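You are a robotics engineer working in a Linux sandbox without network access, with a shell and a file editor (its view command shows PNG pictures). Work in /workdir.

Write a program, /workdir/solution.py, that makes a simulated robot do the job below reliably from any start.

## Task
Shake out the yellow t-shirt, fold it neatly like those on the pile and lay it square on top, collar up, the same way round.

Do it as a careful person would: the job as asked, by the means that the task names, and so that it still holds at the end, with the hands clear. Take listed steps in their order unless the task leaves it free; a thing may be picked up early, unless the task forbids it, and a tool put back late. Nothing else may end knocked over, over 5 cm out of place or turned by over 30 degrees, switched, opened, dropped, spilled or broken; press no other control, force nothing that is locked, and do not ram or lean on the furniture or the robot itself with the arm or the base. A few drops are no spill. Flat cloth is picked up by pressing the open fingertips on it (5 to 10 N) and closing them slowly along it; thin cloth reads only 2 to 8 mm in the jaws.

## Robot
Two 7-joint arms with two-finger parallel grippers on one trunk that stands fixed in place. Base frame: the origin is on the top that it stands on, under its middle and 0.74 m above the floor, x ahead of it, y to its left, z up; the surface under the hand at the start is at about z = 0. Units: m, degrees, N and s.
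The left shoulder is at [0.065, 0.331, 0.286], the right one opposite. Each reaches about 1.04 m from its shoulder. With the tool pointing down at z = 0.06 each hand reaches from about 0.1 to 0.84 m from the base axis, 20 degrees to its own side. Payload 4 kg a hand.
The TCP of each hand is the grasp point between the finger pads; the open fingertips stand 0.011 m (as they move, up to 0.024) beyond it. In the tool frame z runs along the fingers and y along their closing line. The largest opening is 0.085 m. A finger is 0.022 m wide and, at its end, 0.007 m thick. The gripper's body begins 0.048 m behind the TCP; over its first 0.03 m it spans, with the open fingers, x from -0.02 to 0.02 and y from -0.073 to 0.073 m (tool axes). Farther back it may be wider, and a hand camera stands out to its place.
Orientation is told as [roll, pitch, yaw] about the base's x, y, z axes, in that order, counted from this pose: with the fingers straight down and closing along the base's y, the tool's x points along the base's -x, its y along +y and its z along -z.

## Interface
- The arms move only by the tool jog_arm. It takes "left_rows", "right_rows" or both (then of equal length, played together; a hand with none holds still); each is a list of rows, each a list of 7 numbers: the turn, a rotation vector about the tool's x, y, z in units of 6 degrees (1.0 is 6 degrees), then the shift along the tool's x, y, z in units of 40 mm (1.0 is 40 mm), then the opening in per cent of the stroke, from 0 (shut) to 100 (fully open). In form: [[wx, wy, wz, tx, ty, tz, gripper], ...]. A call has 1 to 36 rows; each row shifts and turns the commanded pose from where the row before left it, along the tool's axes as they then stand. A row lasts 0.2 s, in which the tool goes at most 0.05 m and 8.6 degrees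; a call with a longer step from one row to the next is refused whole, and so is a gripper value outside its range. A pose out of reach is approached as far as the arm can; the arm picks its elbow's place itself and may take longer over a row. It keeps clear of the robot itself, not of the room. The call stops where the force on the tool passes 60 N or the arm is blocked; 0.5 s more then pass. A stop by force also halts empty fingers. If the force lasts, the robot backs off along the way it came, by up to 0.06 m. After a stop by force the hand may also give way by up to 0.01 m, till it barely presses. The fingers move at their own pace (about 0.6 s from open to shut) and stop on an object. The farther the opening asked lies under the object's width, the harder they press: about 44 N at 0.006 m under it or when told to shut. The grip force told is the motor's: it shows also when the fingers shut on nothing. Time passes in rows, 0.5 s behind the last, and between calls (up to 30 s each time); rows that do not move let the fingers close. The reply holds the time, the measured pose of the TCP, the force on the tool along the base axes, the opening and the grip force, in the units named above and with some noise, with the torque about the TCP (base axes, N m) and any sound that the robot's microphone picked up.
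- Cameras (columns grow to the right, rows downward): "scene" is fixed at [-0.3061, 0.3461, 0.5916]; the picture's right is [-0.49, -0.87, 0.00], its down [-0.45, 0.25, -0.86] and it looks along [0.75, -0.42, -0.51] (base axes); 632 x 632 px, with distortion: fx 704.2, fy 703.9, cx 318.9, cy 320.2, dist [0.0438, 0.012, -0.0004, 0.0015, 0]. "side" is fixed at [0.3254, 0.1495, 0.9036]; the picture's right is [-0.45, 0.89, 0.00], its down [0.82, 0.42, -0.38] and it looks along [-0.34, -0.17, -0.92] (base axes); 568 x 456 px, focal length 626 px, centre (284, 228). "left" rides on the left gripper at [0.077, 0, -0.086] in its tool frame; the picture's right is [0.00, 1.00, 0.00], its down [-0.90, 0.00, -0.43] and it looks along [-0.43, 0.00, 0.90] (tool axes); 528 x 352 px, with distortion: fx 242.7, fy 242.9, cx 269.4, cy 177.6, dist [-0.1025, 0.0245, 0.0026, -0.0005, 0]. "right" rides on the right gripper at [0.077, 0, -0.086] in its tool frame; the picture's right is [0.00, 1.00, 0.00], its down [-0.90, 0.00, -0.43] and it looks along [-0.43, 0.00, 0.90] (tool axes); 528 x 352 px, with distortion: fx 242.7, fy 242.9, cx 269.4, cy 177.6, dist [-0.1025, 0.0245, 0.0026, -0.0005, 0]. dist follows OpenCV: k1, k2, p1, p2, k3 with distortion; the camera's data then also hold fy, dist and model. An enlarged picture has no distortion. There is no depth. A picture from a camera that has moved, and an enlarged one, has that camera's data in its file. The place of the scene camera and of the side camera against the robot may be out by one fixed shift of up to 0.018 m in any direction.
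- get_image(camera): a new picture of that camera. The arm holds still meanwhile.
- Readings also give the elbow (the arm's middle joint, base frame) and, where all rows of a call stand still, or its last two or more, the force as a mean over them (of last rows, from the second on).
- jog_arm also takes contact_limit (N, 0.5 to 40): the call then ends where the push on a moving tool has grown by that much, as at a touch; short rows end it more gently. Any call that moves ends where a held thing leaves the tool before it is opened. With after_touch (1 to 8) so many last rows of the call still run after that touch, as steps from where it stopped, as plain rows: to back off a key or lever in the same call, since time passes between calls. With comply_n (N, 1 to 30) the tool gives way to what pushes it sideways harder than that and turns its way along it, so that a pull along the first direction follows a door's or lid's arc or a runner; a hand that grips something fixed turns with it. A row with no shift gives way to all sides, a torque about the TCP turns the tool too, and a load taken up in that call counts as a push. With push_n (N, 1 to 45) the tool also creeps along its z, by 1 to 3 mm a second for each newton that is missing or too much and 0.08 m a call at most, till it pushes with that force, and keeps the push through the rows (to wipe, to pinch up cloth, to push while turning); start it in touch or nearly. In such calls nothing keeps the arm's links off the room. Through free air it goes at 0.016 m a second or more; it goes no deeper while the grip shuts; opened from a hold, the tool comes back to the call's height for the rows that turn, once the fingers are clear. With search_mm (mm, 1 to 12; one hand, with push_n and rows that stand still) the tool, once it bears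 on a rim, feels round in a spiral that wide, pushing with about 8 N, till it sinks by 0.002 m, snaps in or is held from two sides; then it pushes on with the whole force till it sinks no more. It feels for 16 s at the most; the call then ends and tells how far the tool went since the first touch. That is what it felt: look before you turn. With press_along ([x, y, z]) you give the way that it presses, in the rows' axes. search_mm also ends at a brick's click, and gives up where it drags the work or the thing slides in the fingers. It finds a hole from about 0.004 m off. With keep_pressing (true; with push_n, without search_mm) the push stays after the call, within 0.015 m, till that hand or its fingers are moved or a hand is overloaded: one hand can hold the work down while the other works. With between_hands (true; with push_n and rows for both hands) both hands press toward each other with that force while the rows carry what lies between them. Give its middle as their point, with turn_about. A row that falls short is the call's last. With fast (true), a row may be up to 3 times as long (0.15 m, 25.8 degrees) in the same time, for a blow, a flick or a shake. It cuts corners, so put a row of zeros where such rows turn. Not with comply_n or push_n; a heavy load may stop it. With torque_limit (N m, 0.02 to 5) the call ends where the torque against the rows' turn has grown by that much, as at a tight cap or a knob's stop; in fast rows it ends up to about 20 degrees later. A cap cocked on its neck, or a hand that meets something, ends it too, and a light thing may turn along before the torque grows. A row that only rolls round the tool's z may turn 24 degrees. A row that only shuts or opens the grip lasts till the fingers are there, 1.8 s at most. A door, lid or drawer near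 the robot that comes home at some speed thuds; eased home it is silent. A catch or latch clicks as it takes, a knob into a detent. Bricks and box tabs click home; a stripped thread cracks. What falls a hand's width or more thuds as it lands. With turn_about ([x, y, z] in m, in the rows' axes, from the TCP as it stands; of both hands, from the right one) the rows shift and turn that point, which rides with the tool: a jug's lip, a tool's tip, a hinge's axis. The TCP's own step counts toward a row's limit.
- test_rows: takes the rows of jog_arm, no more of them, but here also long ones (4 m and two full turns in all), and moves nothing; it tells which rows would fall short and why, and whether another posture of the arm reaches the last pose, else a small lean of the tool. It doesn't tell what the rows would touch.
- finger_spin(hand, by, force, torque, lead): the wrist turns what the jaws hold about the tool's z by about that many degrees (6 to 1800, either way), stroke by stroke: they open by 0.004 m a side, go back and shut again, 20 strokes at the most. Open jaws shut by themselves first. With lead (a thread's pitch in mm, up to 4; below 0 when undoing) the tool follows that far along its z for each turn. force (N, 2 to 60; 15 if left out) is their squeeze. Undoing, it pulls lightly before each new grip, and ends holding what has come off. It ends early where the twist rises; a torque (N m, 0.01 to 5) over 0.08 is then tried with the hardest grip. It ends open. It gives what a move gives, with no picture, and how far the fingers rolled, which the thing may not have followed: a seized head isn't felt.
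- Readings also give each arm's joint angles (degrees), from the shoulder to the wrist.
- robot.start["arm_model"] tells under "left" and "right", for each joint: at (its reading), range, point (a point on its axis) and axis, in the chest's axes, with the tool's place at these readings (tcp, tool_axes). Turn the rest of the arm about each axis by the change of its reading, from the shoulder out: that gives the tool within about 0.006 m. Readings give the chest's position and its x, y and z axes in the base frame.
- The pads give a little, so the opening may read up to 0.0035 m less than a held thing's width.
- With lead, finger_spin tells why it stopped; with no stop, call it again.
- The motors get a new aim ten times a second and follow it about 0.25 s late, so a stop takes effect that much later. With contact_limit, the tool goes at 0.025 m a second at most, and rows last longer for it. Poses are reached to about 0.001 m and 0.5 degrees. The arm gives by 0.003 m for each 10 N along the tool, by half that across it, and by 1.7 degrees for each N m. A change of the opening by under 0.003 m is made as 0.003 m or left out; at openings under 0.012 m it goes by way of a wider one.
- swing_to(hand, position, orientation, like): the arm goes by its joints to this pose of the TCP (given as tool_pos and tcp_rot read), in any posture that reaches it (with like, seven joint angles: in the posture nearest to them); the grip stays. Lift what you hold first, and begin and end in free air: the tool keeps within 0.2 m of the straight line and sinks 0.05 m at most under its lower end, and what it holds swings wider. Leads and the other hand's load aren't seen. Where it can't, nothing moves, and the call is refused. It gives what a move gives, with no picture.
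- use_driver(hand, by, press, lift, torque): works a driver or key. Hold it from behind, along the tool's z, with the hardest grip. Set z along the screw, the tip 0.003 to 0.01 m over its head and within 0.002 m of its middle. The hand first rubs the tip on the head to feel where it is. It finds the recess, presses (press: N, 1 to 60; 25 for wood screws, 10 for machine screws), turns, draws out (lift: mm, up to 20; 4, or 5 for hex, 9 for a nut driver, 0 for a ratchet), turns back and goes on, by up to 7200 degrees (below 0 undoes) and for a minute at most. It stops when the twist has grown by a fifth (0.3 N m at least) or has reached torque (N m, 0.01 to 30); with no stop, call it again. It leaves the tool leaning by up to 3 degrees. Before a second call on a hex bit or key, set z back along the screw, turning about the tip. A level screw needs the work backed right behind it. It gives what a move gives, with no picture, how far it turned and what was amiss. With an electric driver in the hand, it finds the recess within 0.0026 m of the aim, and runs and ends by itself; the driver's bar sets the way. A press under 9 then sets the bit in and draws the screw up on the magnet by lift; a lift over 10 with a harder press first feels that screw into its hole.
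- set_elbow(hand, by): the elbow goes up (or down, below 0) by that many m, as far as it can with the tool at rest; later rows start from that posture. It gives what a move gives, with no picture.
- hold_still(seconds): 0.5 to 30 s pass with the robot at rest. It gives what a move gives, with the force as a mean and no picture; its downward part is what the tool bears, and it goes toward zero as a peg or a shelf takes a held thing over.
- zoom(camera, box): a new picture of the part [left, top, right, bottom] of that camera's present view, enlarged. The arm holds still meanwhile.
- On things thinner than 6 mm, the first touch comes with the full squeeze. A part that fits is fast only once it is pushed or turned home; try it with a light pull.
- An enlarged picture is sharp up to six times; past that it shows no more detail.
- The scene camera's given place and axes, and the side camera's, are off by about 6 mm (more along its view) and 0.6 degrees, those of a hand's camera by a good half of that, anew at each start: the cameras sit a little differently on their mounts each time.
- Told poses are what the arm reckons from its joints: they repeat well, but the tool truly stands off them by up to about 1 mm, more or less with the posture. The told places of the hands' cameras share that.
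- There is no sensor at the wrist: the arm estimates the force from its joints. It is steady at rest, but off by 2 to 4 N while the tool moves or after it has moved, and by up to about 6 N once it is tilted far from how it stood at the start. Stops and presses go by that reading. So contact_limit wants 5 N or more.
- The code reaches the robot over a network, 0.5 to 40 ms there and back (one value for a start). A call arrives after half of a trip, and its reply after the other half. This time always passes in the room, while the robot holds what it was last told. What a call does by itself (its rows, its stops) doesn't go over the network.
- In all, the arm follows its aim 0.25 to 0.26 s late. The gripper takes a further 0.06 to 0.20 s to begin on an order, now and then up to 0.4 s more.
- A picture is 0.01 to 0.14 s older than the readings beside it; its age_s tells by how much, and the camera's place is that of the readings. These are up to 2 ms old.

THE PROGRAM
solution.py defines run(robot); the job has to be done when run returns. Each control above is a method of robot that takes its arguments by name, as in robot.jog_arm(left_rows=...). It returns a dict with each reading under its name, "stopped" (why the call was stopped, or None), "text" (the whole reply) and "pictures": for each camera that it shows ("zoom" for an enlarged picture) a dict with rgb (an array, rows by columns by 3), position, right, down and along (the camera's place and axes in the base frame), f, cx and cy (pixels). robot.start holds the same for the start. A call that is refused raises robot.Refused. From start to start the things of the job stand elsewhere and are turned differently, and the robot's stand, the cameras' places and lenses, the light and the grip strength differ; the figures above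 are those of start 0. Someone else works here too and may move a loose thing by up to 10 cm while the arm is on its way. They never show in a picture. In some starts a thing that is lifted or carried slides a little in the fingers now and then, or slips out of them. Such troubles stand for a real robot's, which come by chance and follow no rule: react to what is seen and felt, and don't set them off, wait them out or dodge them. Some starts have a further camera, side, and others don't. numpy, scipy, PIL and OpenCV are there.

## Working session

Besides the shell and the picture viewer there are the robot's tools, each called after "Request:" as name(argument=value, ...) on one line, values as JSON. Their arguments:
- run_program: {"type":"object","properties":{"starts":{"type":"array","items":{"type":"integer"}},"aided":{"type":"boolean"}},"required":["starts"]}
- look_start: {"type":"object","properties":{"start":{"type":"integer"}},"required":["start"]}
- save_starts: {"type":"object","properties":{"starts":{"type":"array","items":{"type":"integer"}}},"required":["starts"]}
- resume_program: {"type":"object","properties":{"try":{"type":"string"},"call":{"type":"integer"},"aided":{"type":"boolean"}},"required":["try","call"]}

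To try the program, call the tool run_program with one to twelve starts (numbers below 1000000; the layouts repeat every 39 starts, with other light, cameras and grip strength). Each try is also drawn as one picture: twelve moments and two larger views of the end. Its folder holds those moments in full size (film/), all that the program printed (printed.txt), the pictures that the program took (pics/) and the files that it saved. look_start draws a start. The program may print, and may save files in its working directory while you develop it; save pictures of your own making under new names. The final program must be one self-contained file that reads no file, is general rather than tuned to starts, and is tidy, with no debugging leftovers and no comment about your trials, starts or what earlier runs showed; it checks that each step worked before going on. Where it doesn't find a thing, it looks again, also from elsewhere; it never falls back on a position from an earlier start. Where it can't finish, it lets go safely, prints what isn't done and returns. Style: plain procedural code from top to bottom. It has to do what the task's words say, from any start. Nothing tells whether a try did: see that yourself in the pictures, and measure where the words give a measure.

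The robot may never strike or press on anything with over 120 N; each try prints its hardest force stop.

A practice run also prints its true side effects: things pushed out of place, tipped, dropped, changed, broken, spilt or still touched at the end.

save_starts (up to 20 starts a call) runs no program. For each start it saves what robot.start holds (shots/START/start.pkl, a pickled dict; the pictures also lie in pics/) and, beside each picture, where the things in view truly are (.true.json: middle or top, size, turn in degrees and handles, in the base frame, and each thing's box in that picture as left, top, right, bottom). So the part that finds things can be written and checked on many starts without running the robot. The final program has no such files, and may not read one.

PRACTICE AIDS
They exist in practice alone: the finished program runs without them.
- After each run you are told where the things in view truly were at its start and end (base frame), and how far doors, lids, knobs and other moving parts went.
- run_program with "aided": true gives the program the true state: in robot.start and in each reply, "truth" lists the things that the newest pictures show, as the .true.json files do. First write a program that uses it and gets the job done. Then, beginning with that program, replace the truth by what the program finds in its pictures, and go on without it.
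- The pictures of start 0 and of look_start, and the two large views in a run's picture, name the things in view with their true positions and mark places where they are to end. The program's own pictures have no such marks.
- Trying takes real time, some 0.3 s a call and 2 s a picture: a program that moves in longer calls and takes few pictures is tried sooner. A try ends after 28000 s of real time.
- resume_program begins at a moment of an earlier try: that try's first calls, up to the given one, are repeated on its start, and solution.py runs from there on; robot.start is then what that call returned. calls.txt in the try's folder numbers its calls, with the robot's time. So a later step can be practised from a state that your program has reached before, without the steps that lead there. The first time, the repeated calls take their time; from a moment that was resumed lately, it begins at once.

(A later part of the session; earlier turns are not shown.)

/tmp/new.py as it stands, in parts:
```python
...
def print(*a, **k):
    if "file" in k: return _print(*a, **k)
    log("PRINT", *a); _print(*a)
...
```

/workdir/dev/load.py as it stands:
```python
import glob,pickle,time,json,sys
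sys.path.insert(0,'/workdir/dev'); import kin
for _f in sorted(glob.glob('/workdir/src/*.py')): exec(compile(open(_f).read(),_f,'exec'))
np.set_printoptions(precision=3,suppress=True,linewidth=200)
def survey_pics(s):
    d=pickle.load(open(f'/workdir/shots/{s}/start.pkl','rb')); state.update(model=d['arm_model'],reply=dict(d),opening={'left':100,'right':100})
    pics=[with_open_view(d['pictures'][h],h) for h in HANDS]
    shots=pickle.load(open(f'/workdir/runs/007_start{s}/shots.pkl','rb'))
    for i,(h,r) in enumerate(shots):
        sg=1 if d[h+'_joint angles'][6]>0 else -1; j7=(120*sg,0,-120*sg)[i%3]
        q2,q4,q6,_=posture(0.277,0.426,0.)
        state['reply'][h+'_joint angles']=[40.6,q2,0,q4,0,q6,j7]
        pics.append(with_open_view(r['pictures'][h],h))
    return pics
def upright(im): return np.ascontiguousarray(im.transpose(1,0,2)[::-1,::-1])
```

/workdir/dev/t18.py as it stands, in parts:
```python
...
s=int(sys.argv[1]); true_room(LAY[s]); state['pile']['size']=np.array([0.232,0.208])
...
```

```bash
cd /workdir; python3 - <<'E'
import pickle,glob
for f in sorted(glob.glob('runs/031_start147/view*.pkl')):
    d=pickle.load(open(f,'rb')); t=d['truth']
    print(f[-10:],d['call'],d['tag'],[(k[7:10],v['centre'],v.get('yaw')) for k,v in t.items() if 'folded' in k])
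E
python3 dev/views.py v/a.png 5 380 runs/031_start147; sed -n '238,252p' runs/031_start147/calls.txt; ls runs/031_start147/pics | tail -12
```

```text
view01.pkl 38 None [('red', [0.82, 0.047, 0.052], 0.0), ('cre', [0.821, 0.058, 0.031], 1.0), ('gre', [0.817, 0.049, 0.01], -1.0)]
view02.pkl 92 again [('red', [0.82, 0.047, 0.052], 0.0), ('cre', [0.821, 0.058, 0.031], 1.0), ('gre', [0.817, 0.049, 0.01], -1.0)]
view03.pkl 101 again [('red', [0.82, 0.047, 0.052], 0.0), ('cre', [0.821, 0.058, 0.031], 1.0), ('gre', [0.817, 0.049, 0.01], -1.0)]
view04.pkl 107 again [('red', [0.82, 0.047, 0.052], 0.0), ('cre', [0.821, 0.058, 0.031], 1.0), ('gre', [0.817, 0.049, 0.01], -1.0)]
view05.pkl 113 again [('red', [0.82, 0.047, 0.052], 0.0), ('cre', [0.821, 0.058, 0.031], 1.0), ('gre', [0.817, 0.049, 0.01], -1.0)]
view06.pkl 120 again [('red', [0.82, 0.047, 0.052], 0.0), ('cre', [0.821, 0.058, 0.031], 1.0), ('gre', [0.817, 0.049, 0.01], -1.0)]
view07.pkl 126 again [('red', [0.82, 0.047, 0.052], 0.0), ('cre', [0.821, 0.058, 0.031], 1.0), ('gre', [0.817, 0.049, 0.01], -1.0)]
view08.pkl 134 again [('red', [0.82, 0.047, 0.052], 0.0), ('cre', [0.821, 0.058, 0.031], 1.0), ('gre', [0.817, 0.049, 0.01], -1.0)]
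view09.pkl 147 lay_in_line [('red', [0.82, 0.047, 0.052], 0.0), ('cre', [0.821, 0.058, 0.031], 1.0), ('gre', [0.817, 0.049, 0.01], -1.0)]
view10.pkl 160 lay_in_line [('red', [0.82, 0.047, 0.052], 0.0), ('cre', [0.821, 0.058, 0.031], 1.0), ('gre', [0.817, 0.049, 0.01], -1.0)]
view11.pkl 177 lay_by_tips [('red', [0.82, 0.047, 0.052], 0.0), ('cre', [0.821, 0.058, 0.031], 1.0), ('gre', [0.817, 0.049, 0.01], -1.0)]
view12.pkl 206 lay_by_tips [('red', [0.82, 0.047, 0.052], 0.0), ('cre', [0.821, 0.058, 0.031], 1.0), ('gre', [0.817, 0.049, 0.01], -1.0)]
view13.pkl 244 lay_by_hem [('red', [0.74, 0.023, 0.052], -25.0), ('cre', [0.821, 0.059, 0.031], 1.0), ('gre', [0.819, 0.049, 0.01], -2.0)]
view14.pkl 258 again [('red', [0.741, 0.025, 0.052], -23.0), ('cre', [0.822, 0.062, 0.031], 2.0), ('gre', [0.819, 0.05, 0.01], -1.0)]
view15.pkl 270 fold_side [('red', [0.8, -0.129, 0.034], -126.0), ('cre', [0.848, 0.098, 0.031], 10.0), ('gre', [0.825, 0.056, 0.01], -1.0)]
238 627.9 s swing_to
239 627.9 s get_image
240 631.4 s jog_arm
241 634.0 s jog_arm
242 635.4 s swing_to
243 638.0 s swing_to
244 638.0 s get_image
245 642.3 s jog_arm
246 644.3 s swing_to
247 647.2 s jog_arm
248 647.2 s get_image
249 648.6 s jog_arm
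250 650.7 s jog_arm
251 652.9 s jog_arm
252 657.0 s jog_arm
313_left.json
313_left.png
319_left.json
319_left.png
324_right.json
324_right.png
327_left.json
327_left.png
333_right.json
333_right.png
337_right.json
337_right.png
```

View /workdir/v/a.png

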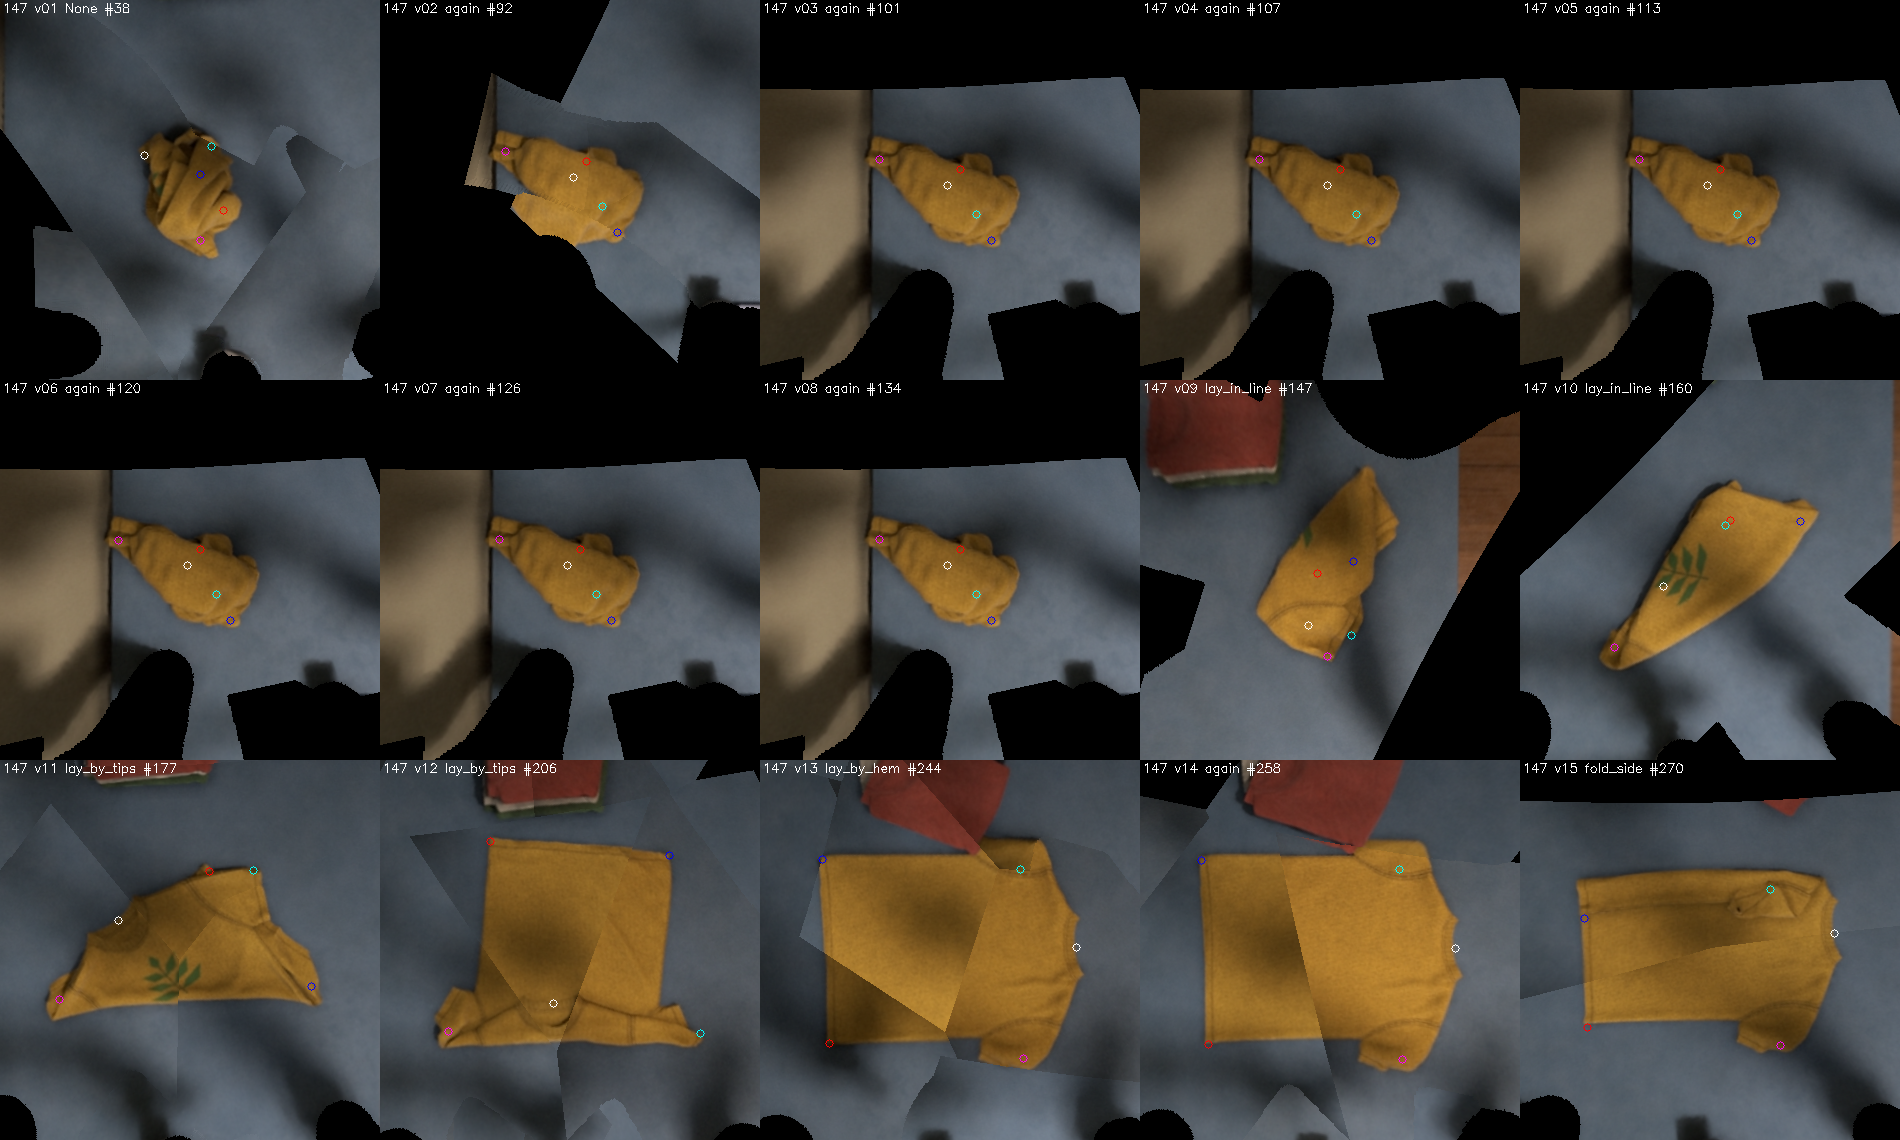

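```bash
cd /workdir; cat dev/pics.py | head -20; ls runs/031_start147/film; grep -n get_image runs/031_start147/calls.txt | awk '{print $1,$2}' | sed -n '28,60p' | tr '\n' ';'; ls runs/031_start147/pics/*.png | wc -l; ls runs/031_start147/pics/*.png | tail -22 | xargs -n1 basename | tr '\n' ' '; sed -n '206,226p' runs/031_start147/calls.txt | tr '\n' ';'; grep -E "#2(0[6-9]|1[0-9]) " runs/031_start147/log.txt | cut -c1-260
```

```text
# the hand pictures of runs side by side: python3 dev/pics.py out run_dirs...
import sys,glob
from PIL import Image, ImageOps
rows=[[f for f in sorted(glob.glob(r+'/pics/*.png')) if 'scene' not in f][-3:] for r in sys.argv[2:]]
W=Image.new('RGB',(528*3,352*len(rows)))
for j,fs in enumerate(rows):
    for i,f in enumerate(fs):
        im=ImageOps.autocontrast(Image.open(f).convert('RGB'),preserve_tone=True)
        if i==2:
            import numpy as np
            a=np.array(im).astype(int); y,x=np.nonzero((a[...,0]>100)&(a[...,2]<0.45*a[...,1])&(a[...,1]>0.65*a[...,0])); cx,cy=np.median(x),np.median(y)
            im=im.crop((cx-132,cy-88,cx+132,cy+88)).resize((528,352),Image.LANCZOS)
        im.thumbnail((528,352)); W.paste(im,(528*i,352*j))
W.save(sys.argv[1])
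00_0s.png
01_31s.png
02_86s.png
03_110s.png
04_144s.png
05_179s.png
06_235s.png
07_308s.png
08_385s.png
09_478s.png
10_593s.png
11_703s.png
126:126 320.0;134:134 341.8;147:147 380.8;160:160 415.4;173:173 461.3;175:175 463.7;177:177 466.4;193:193 514.8;199:199 530.1;206:206 546.0;211:211 560.0;223:223 592.2;225:225 593.5;228:228 600.0;230:230 602.7;236:236 619.3;239:239 627.9;244:244 638.0;248:248 647.2;254:254 658.9;258:258 667.6;261:261 676.2;267:267 690.9;270:270 698.2;55
202_left.png 217_right.png 232_right.png 234_right.png 236_right.png 254_right.png 260_left.png 268_right.png 273_left.png 286_right.png 289_right.png 292_right.png 294_right.png 300_right.png 304_right.png 309_left.png 313_left.png 319_left.png 324_right.png 327_left.png 333_right.png 337_right.png 206 546.0 s get_image;207 551.4 s jog_arm;208 555.1 s jog_arm;209 557.1 s swing_to;210 560.0 s jog_arm;211 560.0 s get_image;212 562.8 s jog_arm;213 567.5 s jog_arm;214 569.4 s jog_arm;215 571.0 s jog_arm;216 573.4 s jog_arm;217 577.1 s jog_arm;218 580.6 s jog_arm;219 583.6 s jog_arm;220 588.9 s jog_arm;221 590.4 s swing_to;222 592.1 s swing_to;223 592.2 s get_image;224 593.5 s jog_arm;225 593.5 s get_image;226 597.8 s jog_arm;  546 1722 #206 VIEW 12 lay_by_tips 3 area 0.142 ([[0.674, 0.153], [0.648, -0.186], [0.31, -0.245], [0.315, 0.232]], [0.368, 0.034, 0.006], 0.77, 0.029)
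  546 1722 #206 print None
  546 1722 #206 hem (array([ 0.65, -0.18,  0.68,  0.15]), '0.331')
  546 1723 #206 plan lay_by_hem [0.01 0.   0.   0.01 0.02 0.01 0.01 0.01 0.   0.   0.  ]
  557 1730 #209 swing right
  563 1748 #212 closed l[ 0.652  0.132  0.003 84.997] F[4.8, -2.6, 4.3] w2.0/13 e0.00 r[   0.624   -0.157    0.002 -275.09 ] F[1.1, 0.7, 3.5] w2.9/30 e0.00
  563 1748 #212 pinched l[ 0.652  0.132  0.003 84.997] F[4.8, -2.6, 4.3] w2.0/13 e0.00 r[   0.624   -0.157    0.002 -275.09 ] F[1.1, 0.7, 3.5] w2.9/30 e0.00
  569 1791 #214 stretched 0.317 l[  0.275  -0.005   0.543 181.521] F[4.7, -1.6, -1.4] w2.0/12 e0.00 r[   0.605    0.004    0.541 -178.482] F[-2.4, 0.9, -1.4] w2.9/30 e0.02
  581 1864 #218 release l[  0.273   0.217   0.012 181.397] F[1.5, -1.6, -0.1] w2.0/13 e0.00 r[   0.59     0.225    0.011 -178.369] F[-0.7, -0.1, -1.1] w2.9/29 e0.02
  584 1878 #219 DONE lay_by_hem
```

```bash
cd /workdir; python3 - <<'E'
from PIL import Image, ImageOps, ImageDraw
import glob
fs=['runs/031_start147/pics/%s.png'%n for n in '254_right 260_left 268_right 273_left 286_right 289_right 292_right 294_right 300_right'.split()]
W=Image.new('RGB',(528*3,352*3))
for i,f in enumerate(fs):
    im=ImageOps.autocontrast(Image.open(f).convert('RGB'),preserve_tone=True); ImageDraw.Draw(im).text((5,5),f[-13:]); W.paste(im,(528*(i%3),352*(i//3)))
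W.save('v/a.png')
E
```

```text
(no output)
```

View /workdir/v/a.png

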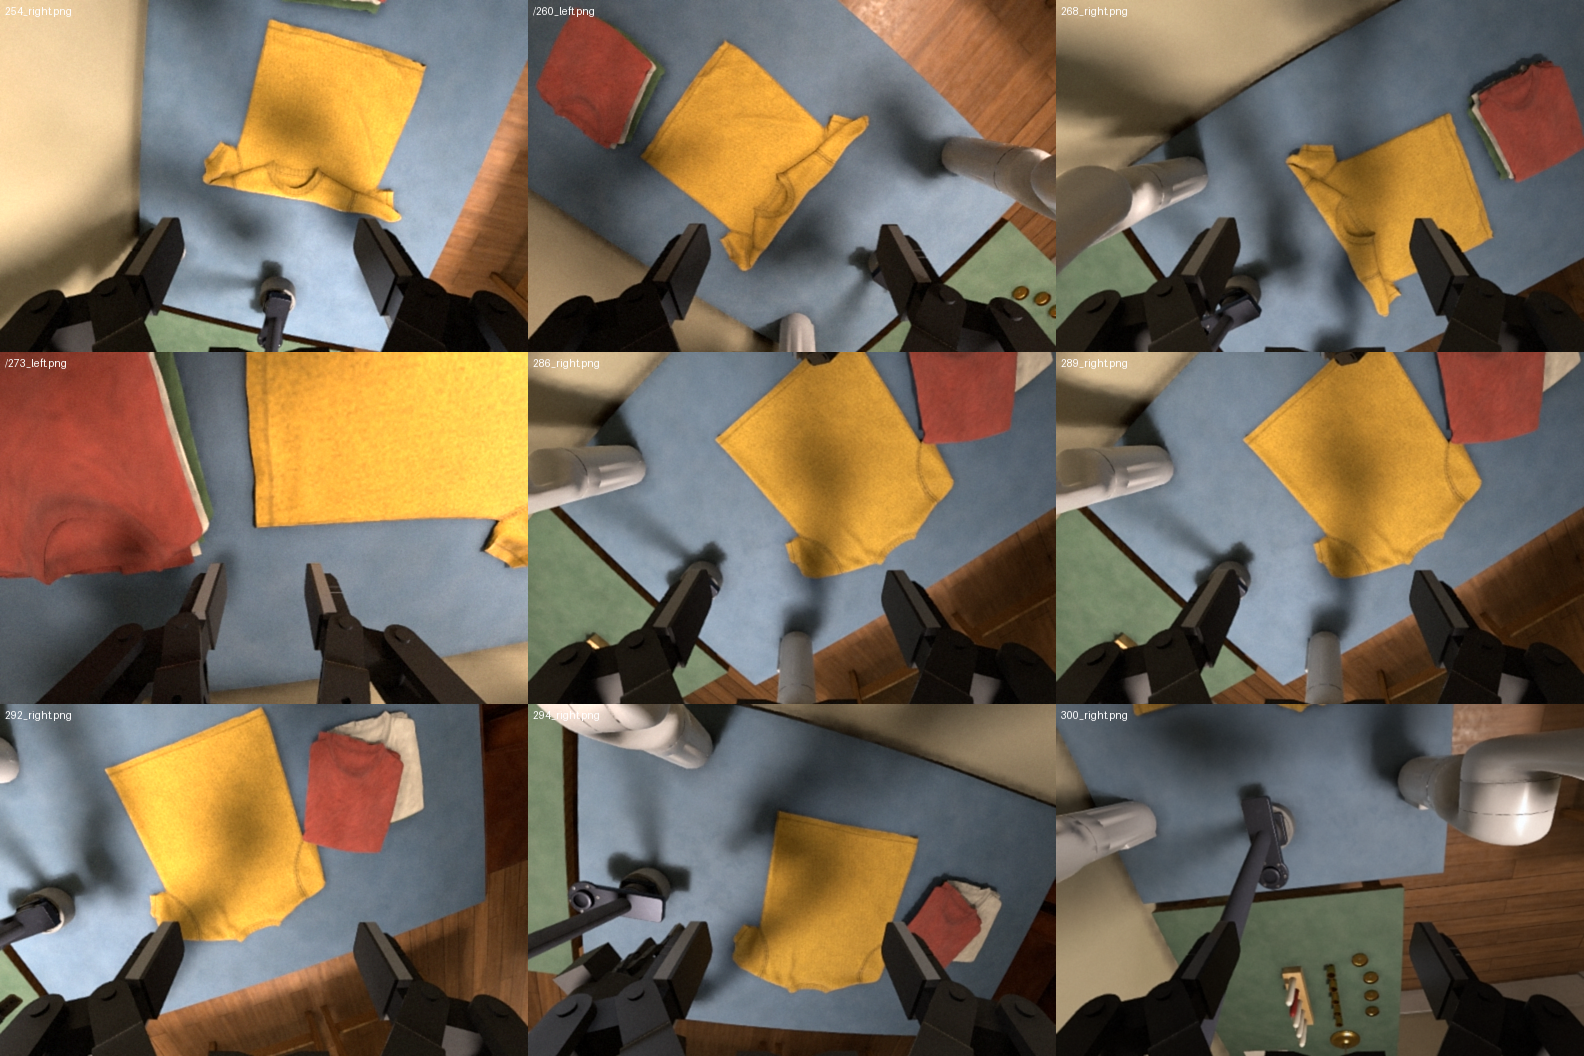

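```bash
cd /workdir; python3 - <<'E'
import pickle,glob,numpy as np
n=0
for r in sorted(glob.glob('runs/0[1-3]*')):
    fs=sorted(glob.glob(r+'/view*.pkl')); prev=None
    for f in fs:
        try: d=pickle.load(open(f,'rb')); t=d['truth'].get('folded red t-shirt')
        except Exception as e: continue
        if not t: continue
        c=np.r_[t['centre'][:2],t['yaw']]
        if prev is not None and (np.linalg.norm((c-prev)[:2])>0.004 or abs((c-prev)[2]+180)%360-180>2): print(f,d.get('tag'),prev,c)
        prev=c
    n+=prev is not None
print(n)
E
grep -l "HAS MOVED" runs/*/log.txt
```

```text
runs/011_start10/view08.pkl lay_in_line [  0.297  -0.37  -90.   ] [  0.305  -0.385 -92.   ]
runs/011_start11/view05.pkl shake_and_lay [  0.347  -0.32  -90.   ] [  0.326  -0.347 -94.   ]
runs/011_start13/view06.pkl lay_in_line [  0.347  -0.32  -90.   ] [  0.348  -0.324 -90.   ]
runs/011_start17/view08.pkl shake_and_lay [  0.542  -0.405 -45.   ] [  0.542  -0.412 -44.   ]
runs/011_start7/view04.pkl lay_in_line [  0.542  -0.335 -45.   ] [  0.53   -0.338 -41.   ]
runs/023_start94/view06.pkl lay_by_hem [  0.613  -0.335 -45.   ] [  0.619  -0.336 -45.   ]
runs/031_start135/view07.pkl lay_by_hem [0.72  0.047 0.   ] [ 0.724  0.044 -1.   ]
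runs/031_start147/view13.pkl lay_by_hem [0.82  0.047 0.   ] [ 7.4e-01  2.3e-02 -2.5e+01]
runs/031_start147/view15.pkl fold_side [  0.741   0.025 -23.   ] [   0.8     -0.129 -126.   ]
71
runs/011_start11/log.txt
runs/011_start4/log.txt
runs/013_start24/log.txt
runs/013_start4/log.txt
```

```bash
cd /workdir; for s in 140 120 117; do echo == $s; grep -v -E "fit |hem |print |reach |mark |closed|stretched|release|swing (left|right)|azimuths" runs/031_start$s/log.txt | cut -c1-330 | grep -E -B1 -A1 "STOPPED|TEXT|REFUSED|PRINT|NO ROOM" | head -24; done
```

```text
== 140
  110  276 #38 plan lay_in_line [0. 0. 0. 0. 0. 0. 0. 0.]
  128  423 #45 TEXT jog_arm right hand out of reach, approached as far as the arm can: row 4 (row 4: the arm would meet the other arm; short by 0.038 m and 5.0 degrees) | right joints allow a turn about the tool's z of: [0.0, 0.0] l[0.465, 0.2213, 0.3413] q[14.2, 14.9, -0.8, 82.7, 0.2, 82.4, -0.5] r[0.2079, 0.193, 0.5871] q[70.1
  129  424 #45 REFUSED swing_to it found no way there; nothing moved
  129  424 #45 PRINT trying again: the right hand did not get to its place
  129  424 #45 let go l[  0.465   0.221   0.33  165.5  ] F[0.2, -0.1, 0.5] w85.1/0 e0.01 r[   0.21     0.202    0.565 -129.82 ] F[0.7, 1.1, -0.4] w4.5/34 e0.02
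  131  438 #46 plan lay_in_line [0. 0. 0. 0. 0. 0. 0. 0.]
  138  497 #50 TEXT jog_arm right hand out of reach, approached as far as the arm can: row 3 (row 3: the arm would meet the other arm; short by 0.016 m and 3.0 degrees) | right joints allow a turn about the tool's z of: [0.0, 0.0] l[0.4655, 0.2208, 0.3511] q[8.7, 15.2, -8.4, 80.8, 2.2, 84.2, -2.5] r[0.2204, 0.2166, 0.6033] q[69.
  140  498 #50 REFUSED swing_to it found no way there; nothing moved
  140  498 #50 PRINT while letting go: the right hand did not get to its place
  141  508 #51 plan lay_in_line [0. 0. 0. 0. 0. 0. 0. 0.]
--
  481 2040 #186 sides [-0.135 -0.116  0.113  0.099] size [0.248 0.215]
  481 2040 #186 PRINT The yellow shirt lies folded on the pile.
  481 2040 #186 TRUTH {'name': 'yellow t-shirt', 'centre': [0.929, 0.02, 0.075], 'corners': [[1.046, 0.133, 0.047], [0.832, 0.159, 0.062], [0.822, -0.077, 0.081], [1.005, -0.1, 0.095]], 'top_z': 0.106, 'own_corners': [[0.871, 0.109, 0.067], [1.04, 0.066, 0.038], [0.987, 0.055, 0.072], [0.859, 0.033, 0.082]], 'lies_open': 0.32, '
== 120
   54   43 #27 felt 0.05660442290908054
   64   56 #33 TEXT jog_arm left hand out of reach, approached as far as the arm can: row 2 (row 2: the arm would meet the other arm; short by 0.015 m and 2.0 degrees) | left joints allow a turn about the tool's z of: [190.0, -180.0] | right joints allow a turn about the tool's z of: [0.0, -260.0] l[-0.0132, -0.2248, 0.4064] q[9
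   65   56 #33 REFUSED swing_to it found no way there; nothing moved
   75   68 #39 pile {'frame': array([ -0.12,  -0.19, -45.  ]), 'size': array([0.223, 0.212]), 'height': np.float64(0.05660442290908054)} {'centre': [-0.123, -0.189, 0.052], 'yaw': -135.0}
--
  304 1152 #99 pinched l[  0.269   0.277   0.003 312.8  ] F[-0.1, 0.1, 11.5] w4.1/29 e0.01 r[   0.286   -0.174    0.003 -113.301] F[-2.0, 1.4, 12.6] w8.5/6 e0.01
  326 1316 #108 REFUSED swing_to it found no way there; nothing moved
  326 1316 #108 DONE lay_by_tips
--
  516 2504 #180 plan lay_by_tips [0.   0.   0.   0.   0.01 0.01 0.01 0.   0.01 0.01 0.01]
  516 2514 #181 STOPPED jog_arm stopped in row 15 (right hand): the arm was blocked; the commanded pose is now the measured one [([0.2769, 0.3133, 0.3699], [-0.2, 0.4, -0.6]), ([0.1831, -0.1884, 0.2708], [-1.0, 0.0, 1.9])]
  528 2514 #181 PRINT trying again: the arm was stopped: stopped in row 15 (right hand): the arm was blocked; the commanded pose is now the measured one
  528 2514 #181 let go l[  0.277   0.313   0.347 231.6  ] F[-0.2, 0.4, -0.6] w42.5/0 e0.03 r[   0.182   -0.19     0.248 -128.811] F[-1.0, 0.0, 1.9] w42.9/0 e0.11
== 117
  186  588 #66 VIEW 3 lay_in_line 3 area 0.072 ([[0.263, 0.219], [0.539, 0.073], [0.625, -0.21], [0.452, 0.001]], [0.588, -0.116, 0.002], 0.41, 0.051)
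  186  599 #66 NO ROOM lay_by_tips
  186  600 #66 plan take_tip [0. 0.]
--
  240  800 #82 VIEW 4 lay_in_line 1 area 0.073 ([[0.071, -0.014], [0.158, -0.225], [0.28, -0.536], [0.224, -0.054]], [0.308, -0.293, 0.002], 0.41, 0.044)
  240  811 #82 NO ROOM lay_by_tips
  240  811 #82 plan take_tip [0.01 0.  ]
--
  305 1100 #103 VIEW 5 lay_in_line 3 area 0.050 ([[-0.197, 0.271], [0.038, 0.152], [0.234, 0.039], [0.054, 0.145]], [0.125, -0.018, 0.017], 0.3, 0.042)
  305 1110 #103 NO ROOM lay_by_tips
  305 1111 #103 plan take_tip [0. 0.]
--
  336 1287 #111 plan lay_in_line [0.   0.   0.   0.01 0.01 0.   0.   0.  ]
  356 1449 #118 STOPPED jog_arm stopped in row 6 (left hand): the arm was blocked (upper arm on something outside); the commanded pose is now the measured one [([0.3545, 0.1612, 0.0542], [-0.6, -1.0, -0.1]), ([0.35, -0.2516, 0.431], [0.7, -1.7, 0.2])]
  358 1449 #118 PRINT trying again: the arm was stopped: stopped in row 6 (left hand): the arm was blocked (upper arm on something outside); the commanded pose is now the measured one
  358 1449 #118 let go l[ 0.355  0.161  0.032 88.999] F[-0.6, -1.0, -0.1] w42.4/0 e0.15 r[   0.35    -0.252    0.42  -165.2  ] F[0.7, -1.7, 0.2] w85.3/0 e0.00
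  382 1580 #128 VIEW 6 again 2 area 0.064 ([[-0.183, 0.237], [0.009, 0.279], [0.338, 0.16], [-0.148, 0.135]], [0.092, 0.256, 0.016], 0.38, 0.034)
  382 1590 #128 NO ROOM lay_by_tips
  382 1590 #128 plan take_tip [0. 0.]
--
  399 1685 #130 plan lay_in_line [0. 0. 0. 0. 0. 0. 0. 0.]
  402 1748 #132 STOPPED jog_arm stopped in row 16 (left hand): the arm was blocked (upper arm on something outside); the commanded pose is now the measured one [([0.2396, 0.2403, 0.4275], [-0.9, -1.0, -1.0]), ([0.2826, -0.3075, 0.434], [2.1, 0.6, 0.1])]
  407 1748 #132 PRINT trying again: the arm was stopped: stopped in row 16 (left hand): the arm was blocked (upper arm on something outside); the commanded pose is now the measured one
  407 1748 #132 let go l[ 0.24   0.24   0.404 44.2  ] F[-0.9, -1.0, -1.0] w2.7/32 e0.23 r[   0.283   -0.307    0.423 -174.099] F[2.1, 0.6, 0.1] w84.8/0 e0.05
```

```bash
cd /workdir; python3 dev/views.py v/a.png 9 210 runs/031_start{120,126,117,129}
```

```text
(no output)
```

View /workdir/v/a.png

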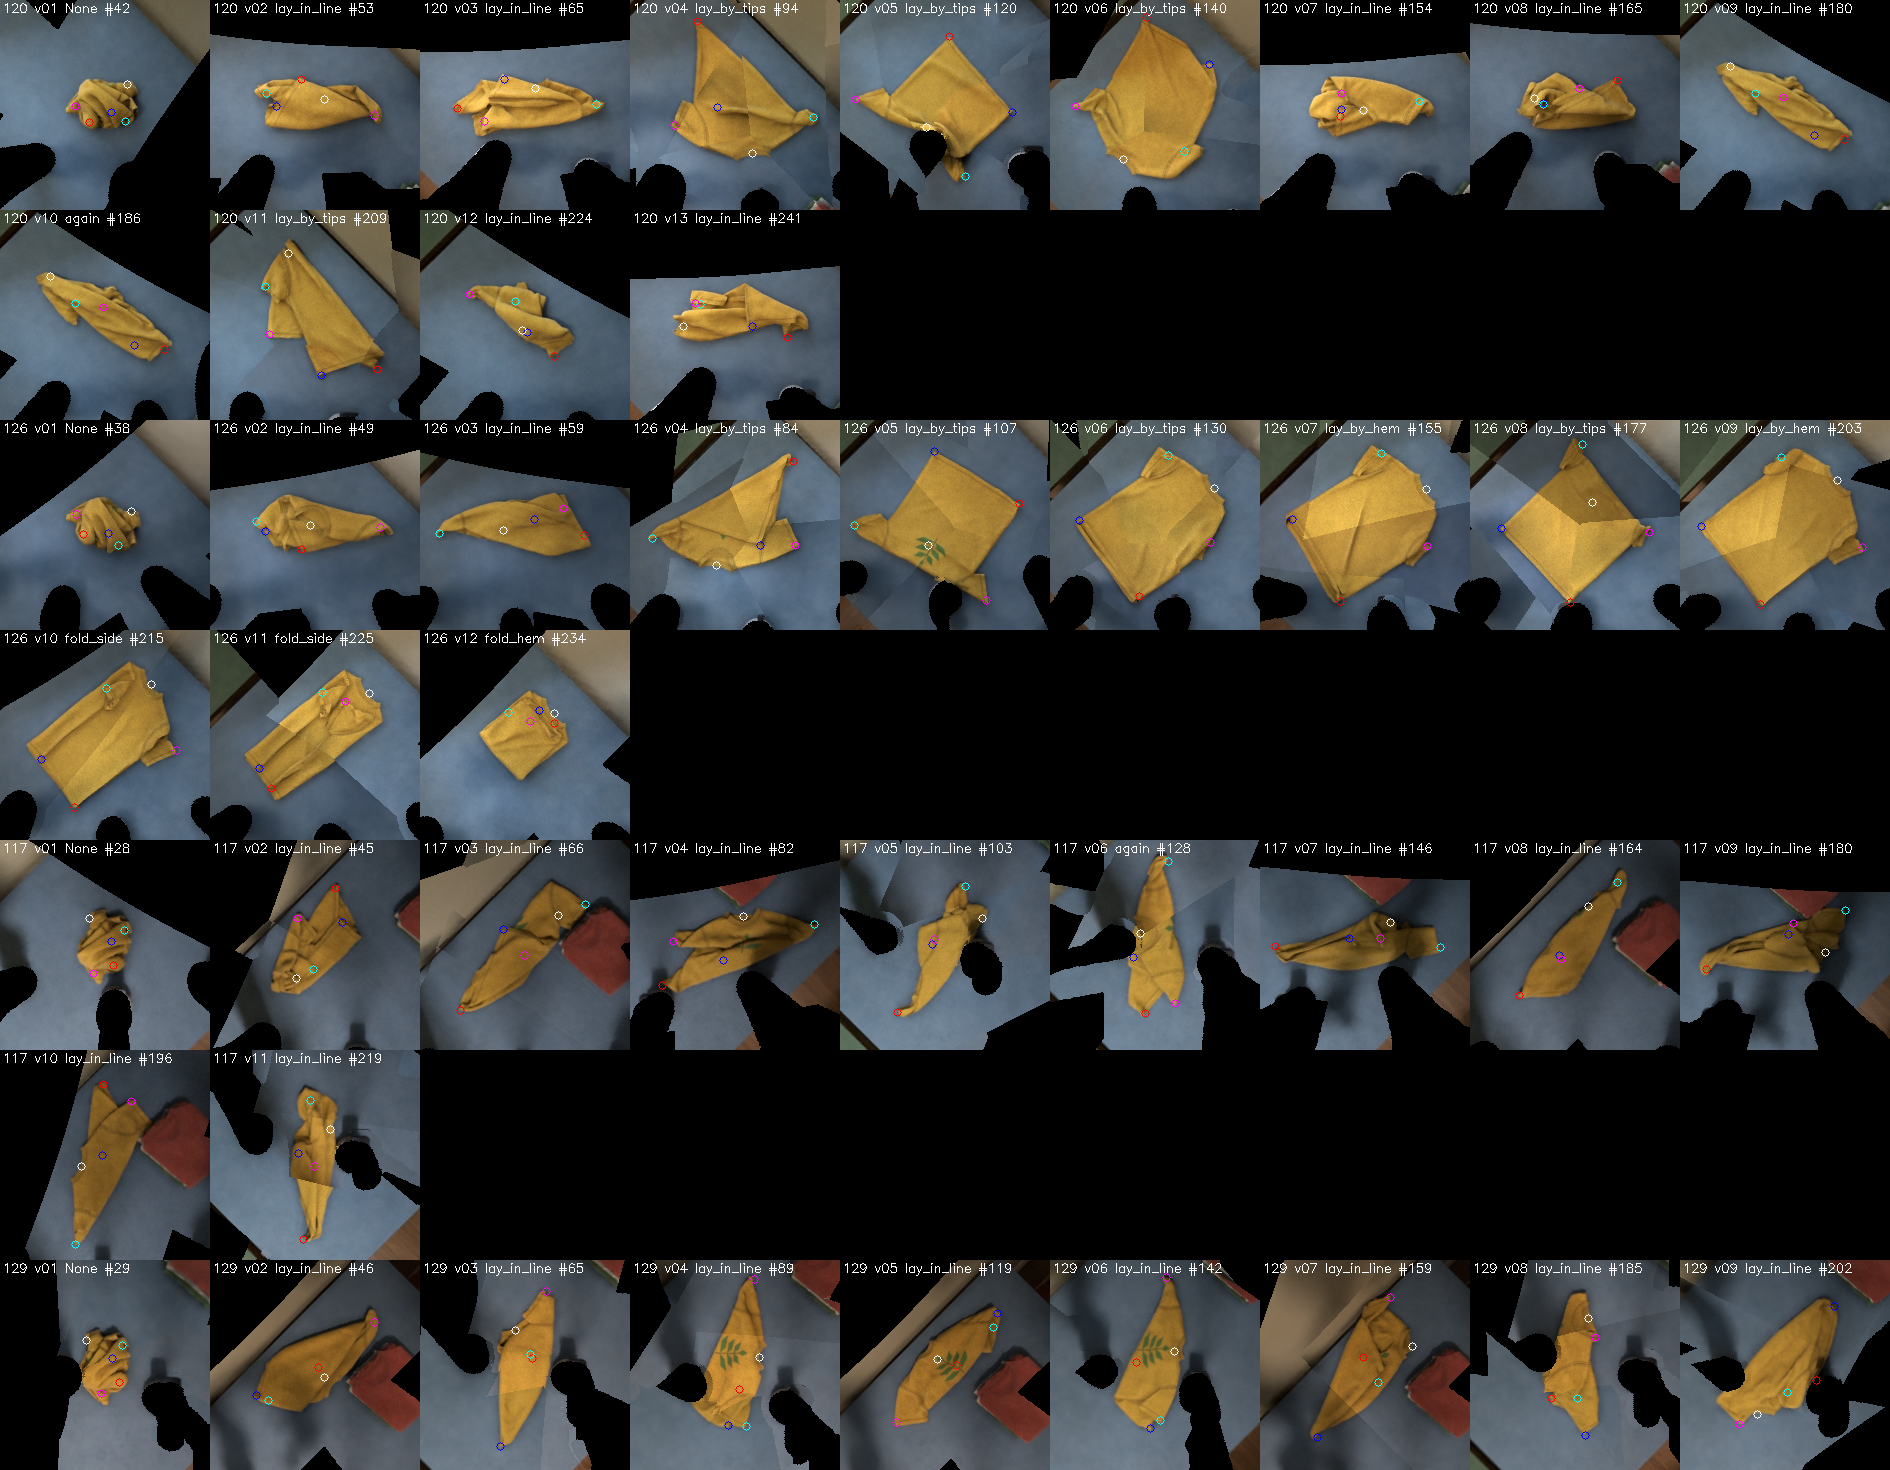

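```bash
cd /workdir; cat dev/wrap_why.py | head -40; cat dev/t16.py | head -40; cat dev/load.py
```

```text
exec(open('/workdir/dev/why.py').read())
_easiest2 = easiest
def easiest(*a, **k):
    global ROOM_LIMIT
    try: return _easiest2(*a, **k)
    except NoRoom:
        ROOM_LIMIT, keep = 9, ROOM_LIMIT
        n, p = _easiest(*a); ROOM_LIMIT = keep
        log("WHY", traceback.extract_stack()[-2].name, why({h: resampled(q, np.arange(2 * len(q) - 1) / 2) for h, q in p.items()}), "leans", [lean_of(h, q[0]).round() for h, q in p.items()], "want", [q[0, 3:6].round() for h, q in p.items()])
        raise
_travel = travel
def travel(goals, clear):
    try: _travel(goals, clear)
    except NoRoom:
        c, p = route({h: where(h) for h in HANDS}, goals, clear)
        log("WALLWAY", [f.name for f in traceback.extract_stack()[-5:-1]], "%.2f" % c, why(p), [(where(h)[[0, 1, 2]], goals[h][:3], wall_gap(arm_balls(h, p[h])).min().round(3)) for h in HANDS]); raise
# best flat places on true layouts with the cost of every step
exec(open('/workdir/dev/t3.py').read().split("if __name__")[0]); exec(open('/workdir/dev/why.py').read())
LAY.update({22:(0.297,-0.42,0),9:(-0.16,-0.5,-45),23:(0.97,0.047,90),30:(0.82,0.047,90)})
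state['holds']=[]; state['dead ends']=[]; state['dice']=np.random.default_rng(0); np.set_printoptions(precision=3)
def worst(ways):
    global ROOM_LIMIT
    try: p=easiest(ways)[1]; ok='ok '
    except NoRoom:
        ROOM_LIMIT,k=9,ROOM_LIMIT; p=easiest(ways)[1]; ROOM_LIMIT=k; ok='NO '
    c=pose_costs({h:resampled(q,np.arange(2*len(q)-1)/2) for h,q in p.items()}); ok+="%.3f@%.1f "%(c.max(),c.argmax()/2)
    return ok+' '.join(w for w in why(p).split() if '=' in w)
def steps(f):
    grips=[(placed(f,[[BITE,sd]])[0],f[2]) for sd in (0.15,-0.15)]
    print('     lay',worst([{h:p[:,3:] for h,p in laying(f[None],*grips[::o],o,0.3,LENGTH-BITE,EDGE_SLOPE).items()} for o in (1,-1)]))
    for fold,lay in [(side_fold([[0.022, sd * HALF_WIDTH], [0.35,0.22*sd]], sd,BITE,t),0.014) for sd in (1,-1) for t in (0,90)]+[(hem_fold(0,-0.1,0.1),0.022)]:
        print('     fold',worst(share_out(folding(f[None],*fold,lay))))
    print('     carry',worst(sum(map(share_out,carrying(np.r_[placed(f,[[0.215,0]])[0],f[2]][None],0.24,BY_CLOSED_END)),[])))
if __name__=='__main__':
  for s in map(int,sys.argv[1:]):
    true_room(LAY[s]); state['pile']['size']=np.array([0.232,0.208]); t=time.time(); frames,cost=flat_places(); print(s,'%.0f s'%(time.time()-t))
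    way=frames[:,2]%360//30; best=sorted([np.flatnonzero(way==w)[cost[way==w].argmin()] for w in set(way)],key=lambda n:cost[n])[:2]
    for n in best:
        f=frames[n]; print('  frame',f,'%.2f'%cost[n],'cramped %.3f'%cramped(placed(f,BODY)).max()); steps(f)
import glob,pickle,time,json,sys
sys.path.insert(0,'/workdir/dev'); import kin
for _f in sorted(glob.glob('/workdir/src/*.py')): exec(compile(open(_f).read(),_f,'exec'))
np.set_printoptions(precision=3,suppress=True,linewidth=200)
def survey_pics(s):
    d=pickle.load(open(f'/workdir/shots/{s}/start.pkl','rb')); state.update(model=d['arm_model'],reply=dict(d),opening={'left':100,'right':100})
    pics=[with_open_view(d['pictures'][h],h) for h in HANDS]
    shots=pickle.load(open(f'/workdir/runs/007_start{s}/shots.pkl','rb'))
    for i,(h,r) in enumerate(shots):
        sg=1 if d[h+'_joint angles'][6]>0 else -1; j7=(120*sg,0,-120*sg)[i%3]
        q2,q4,q6,_=posture(0.277,0.426,0.)
        state['reply'][h+'_joint angles']=[40.6,q2,0,q4,0,q6,j7]
        pics.append(with_open_view(r['pictures'][h],h))
    return pics
def upright(im): return np.ascontiguousarray(im.transpose(1,0,2)[::-1,::-1])
```

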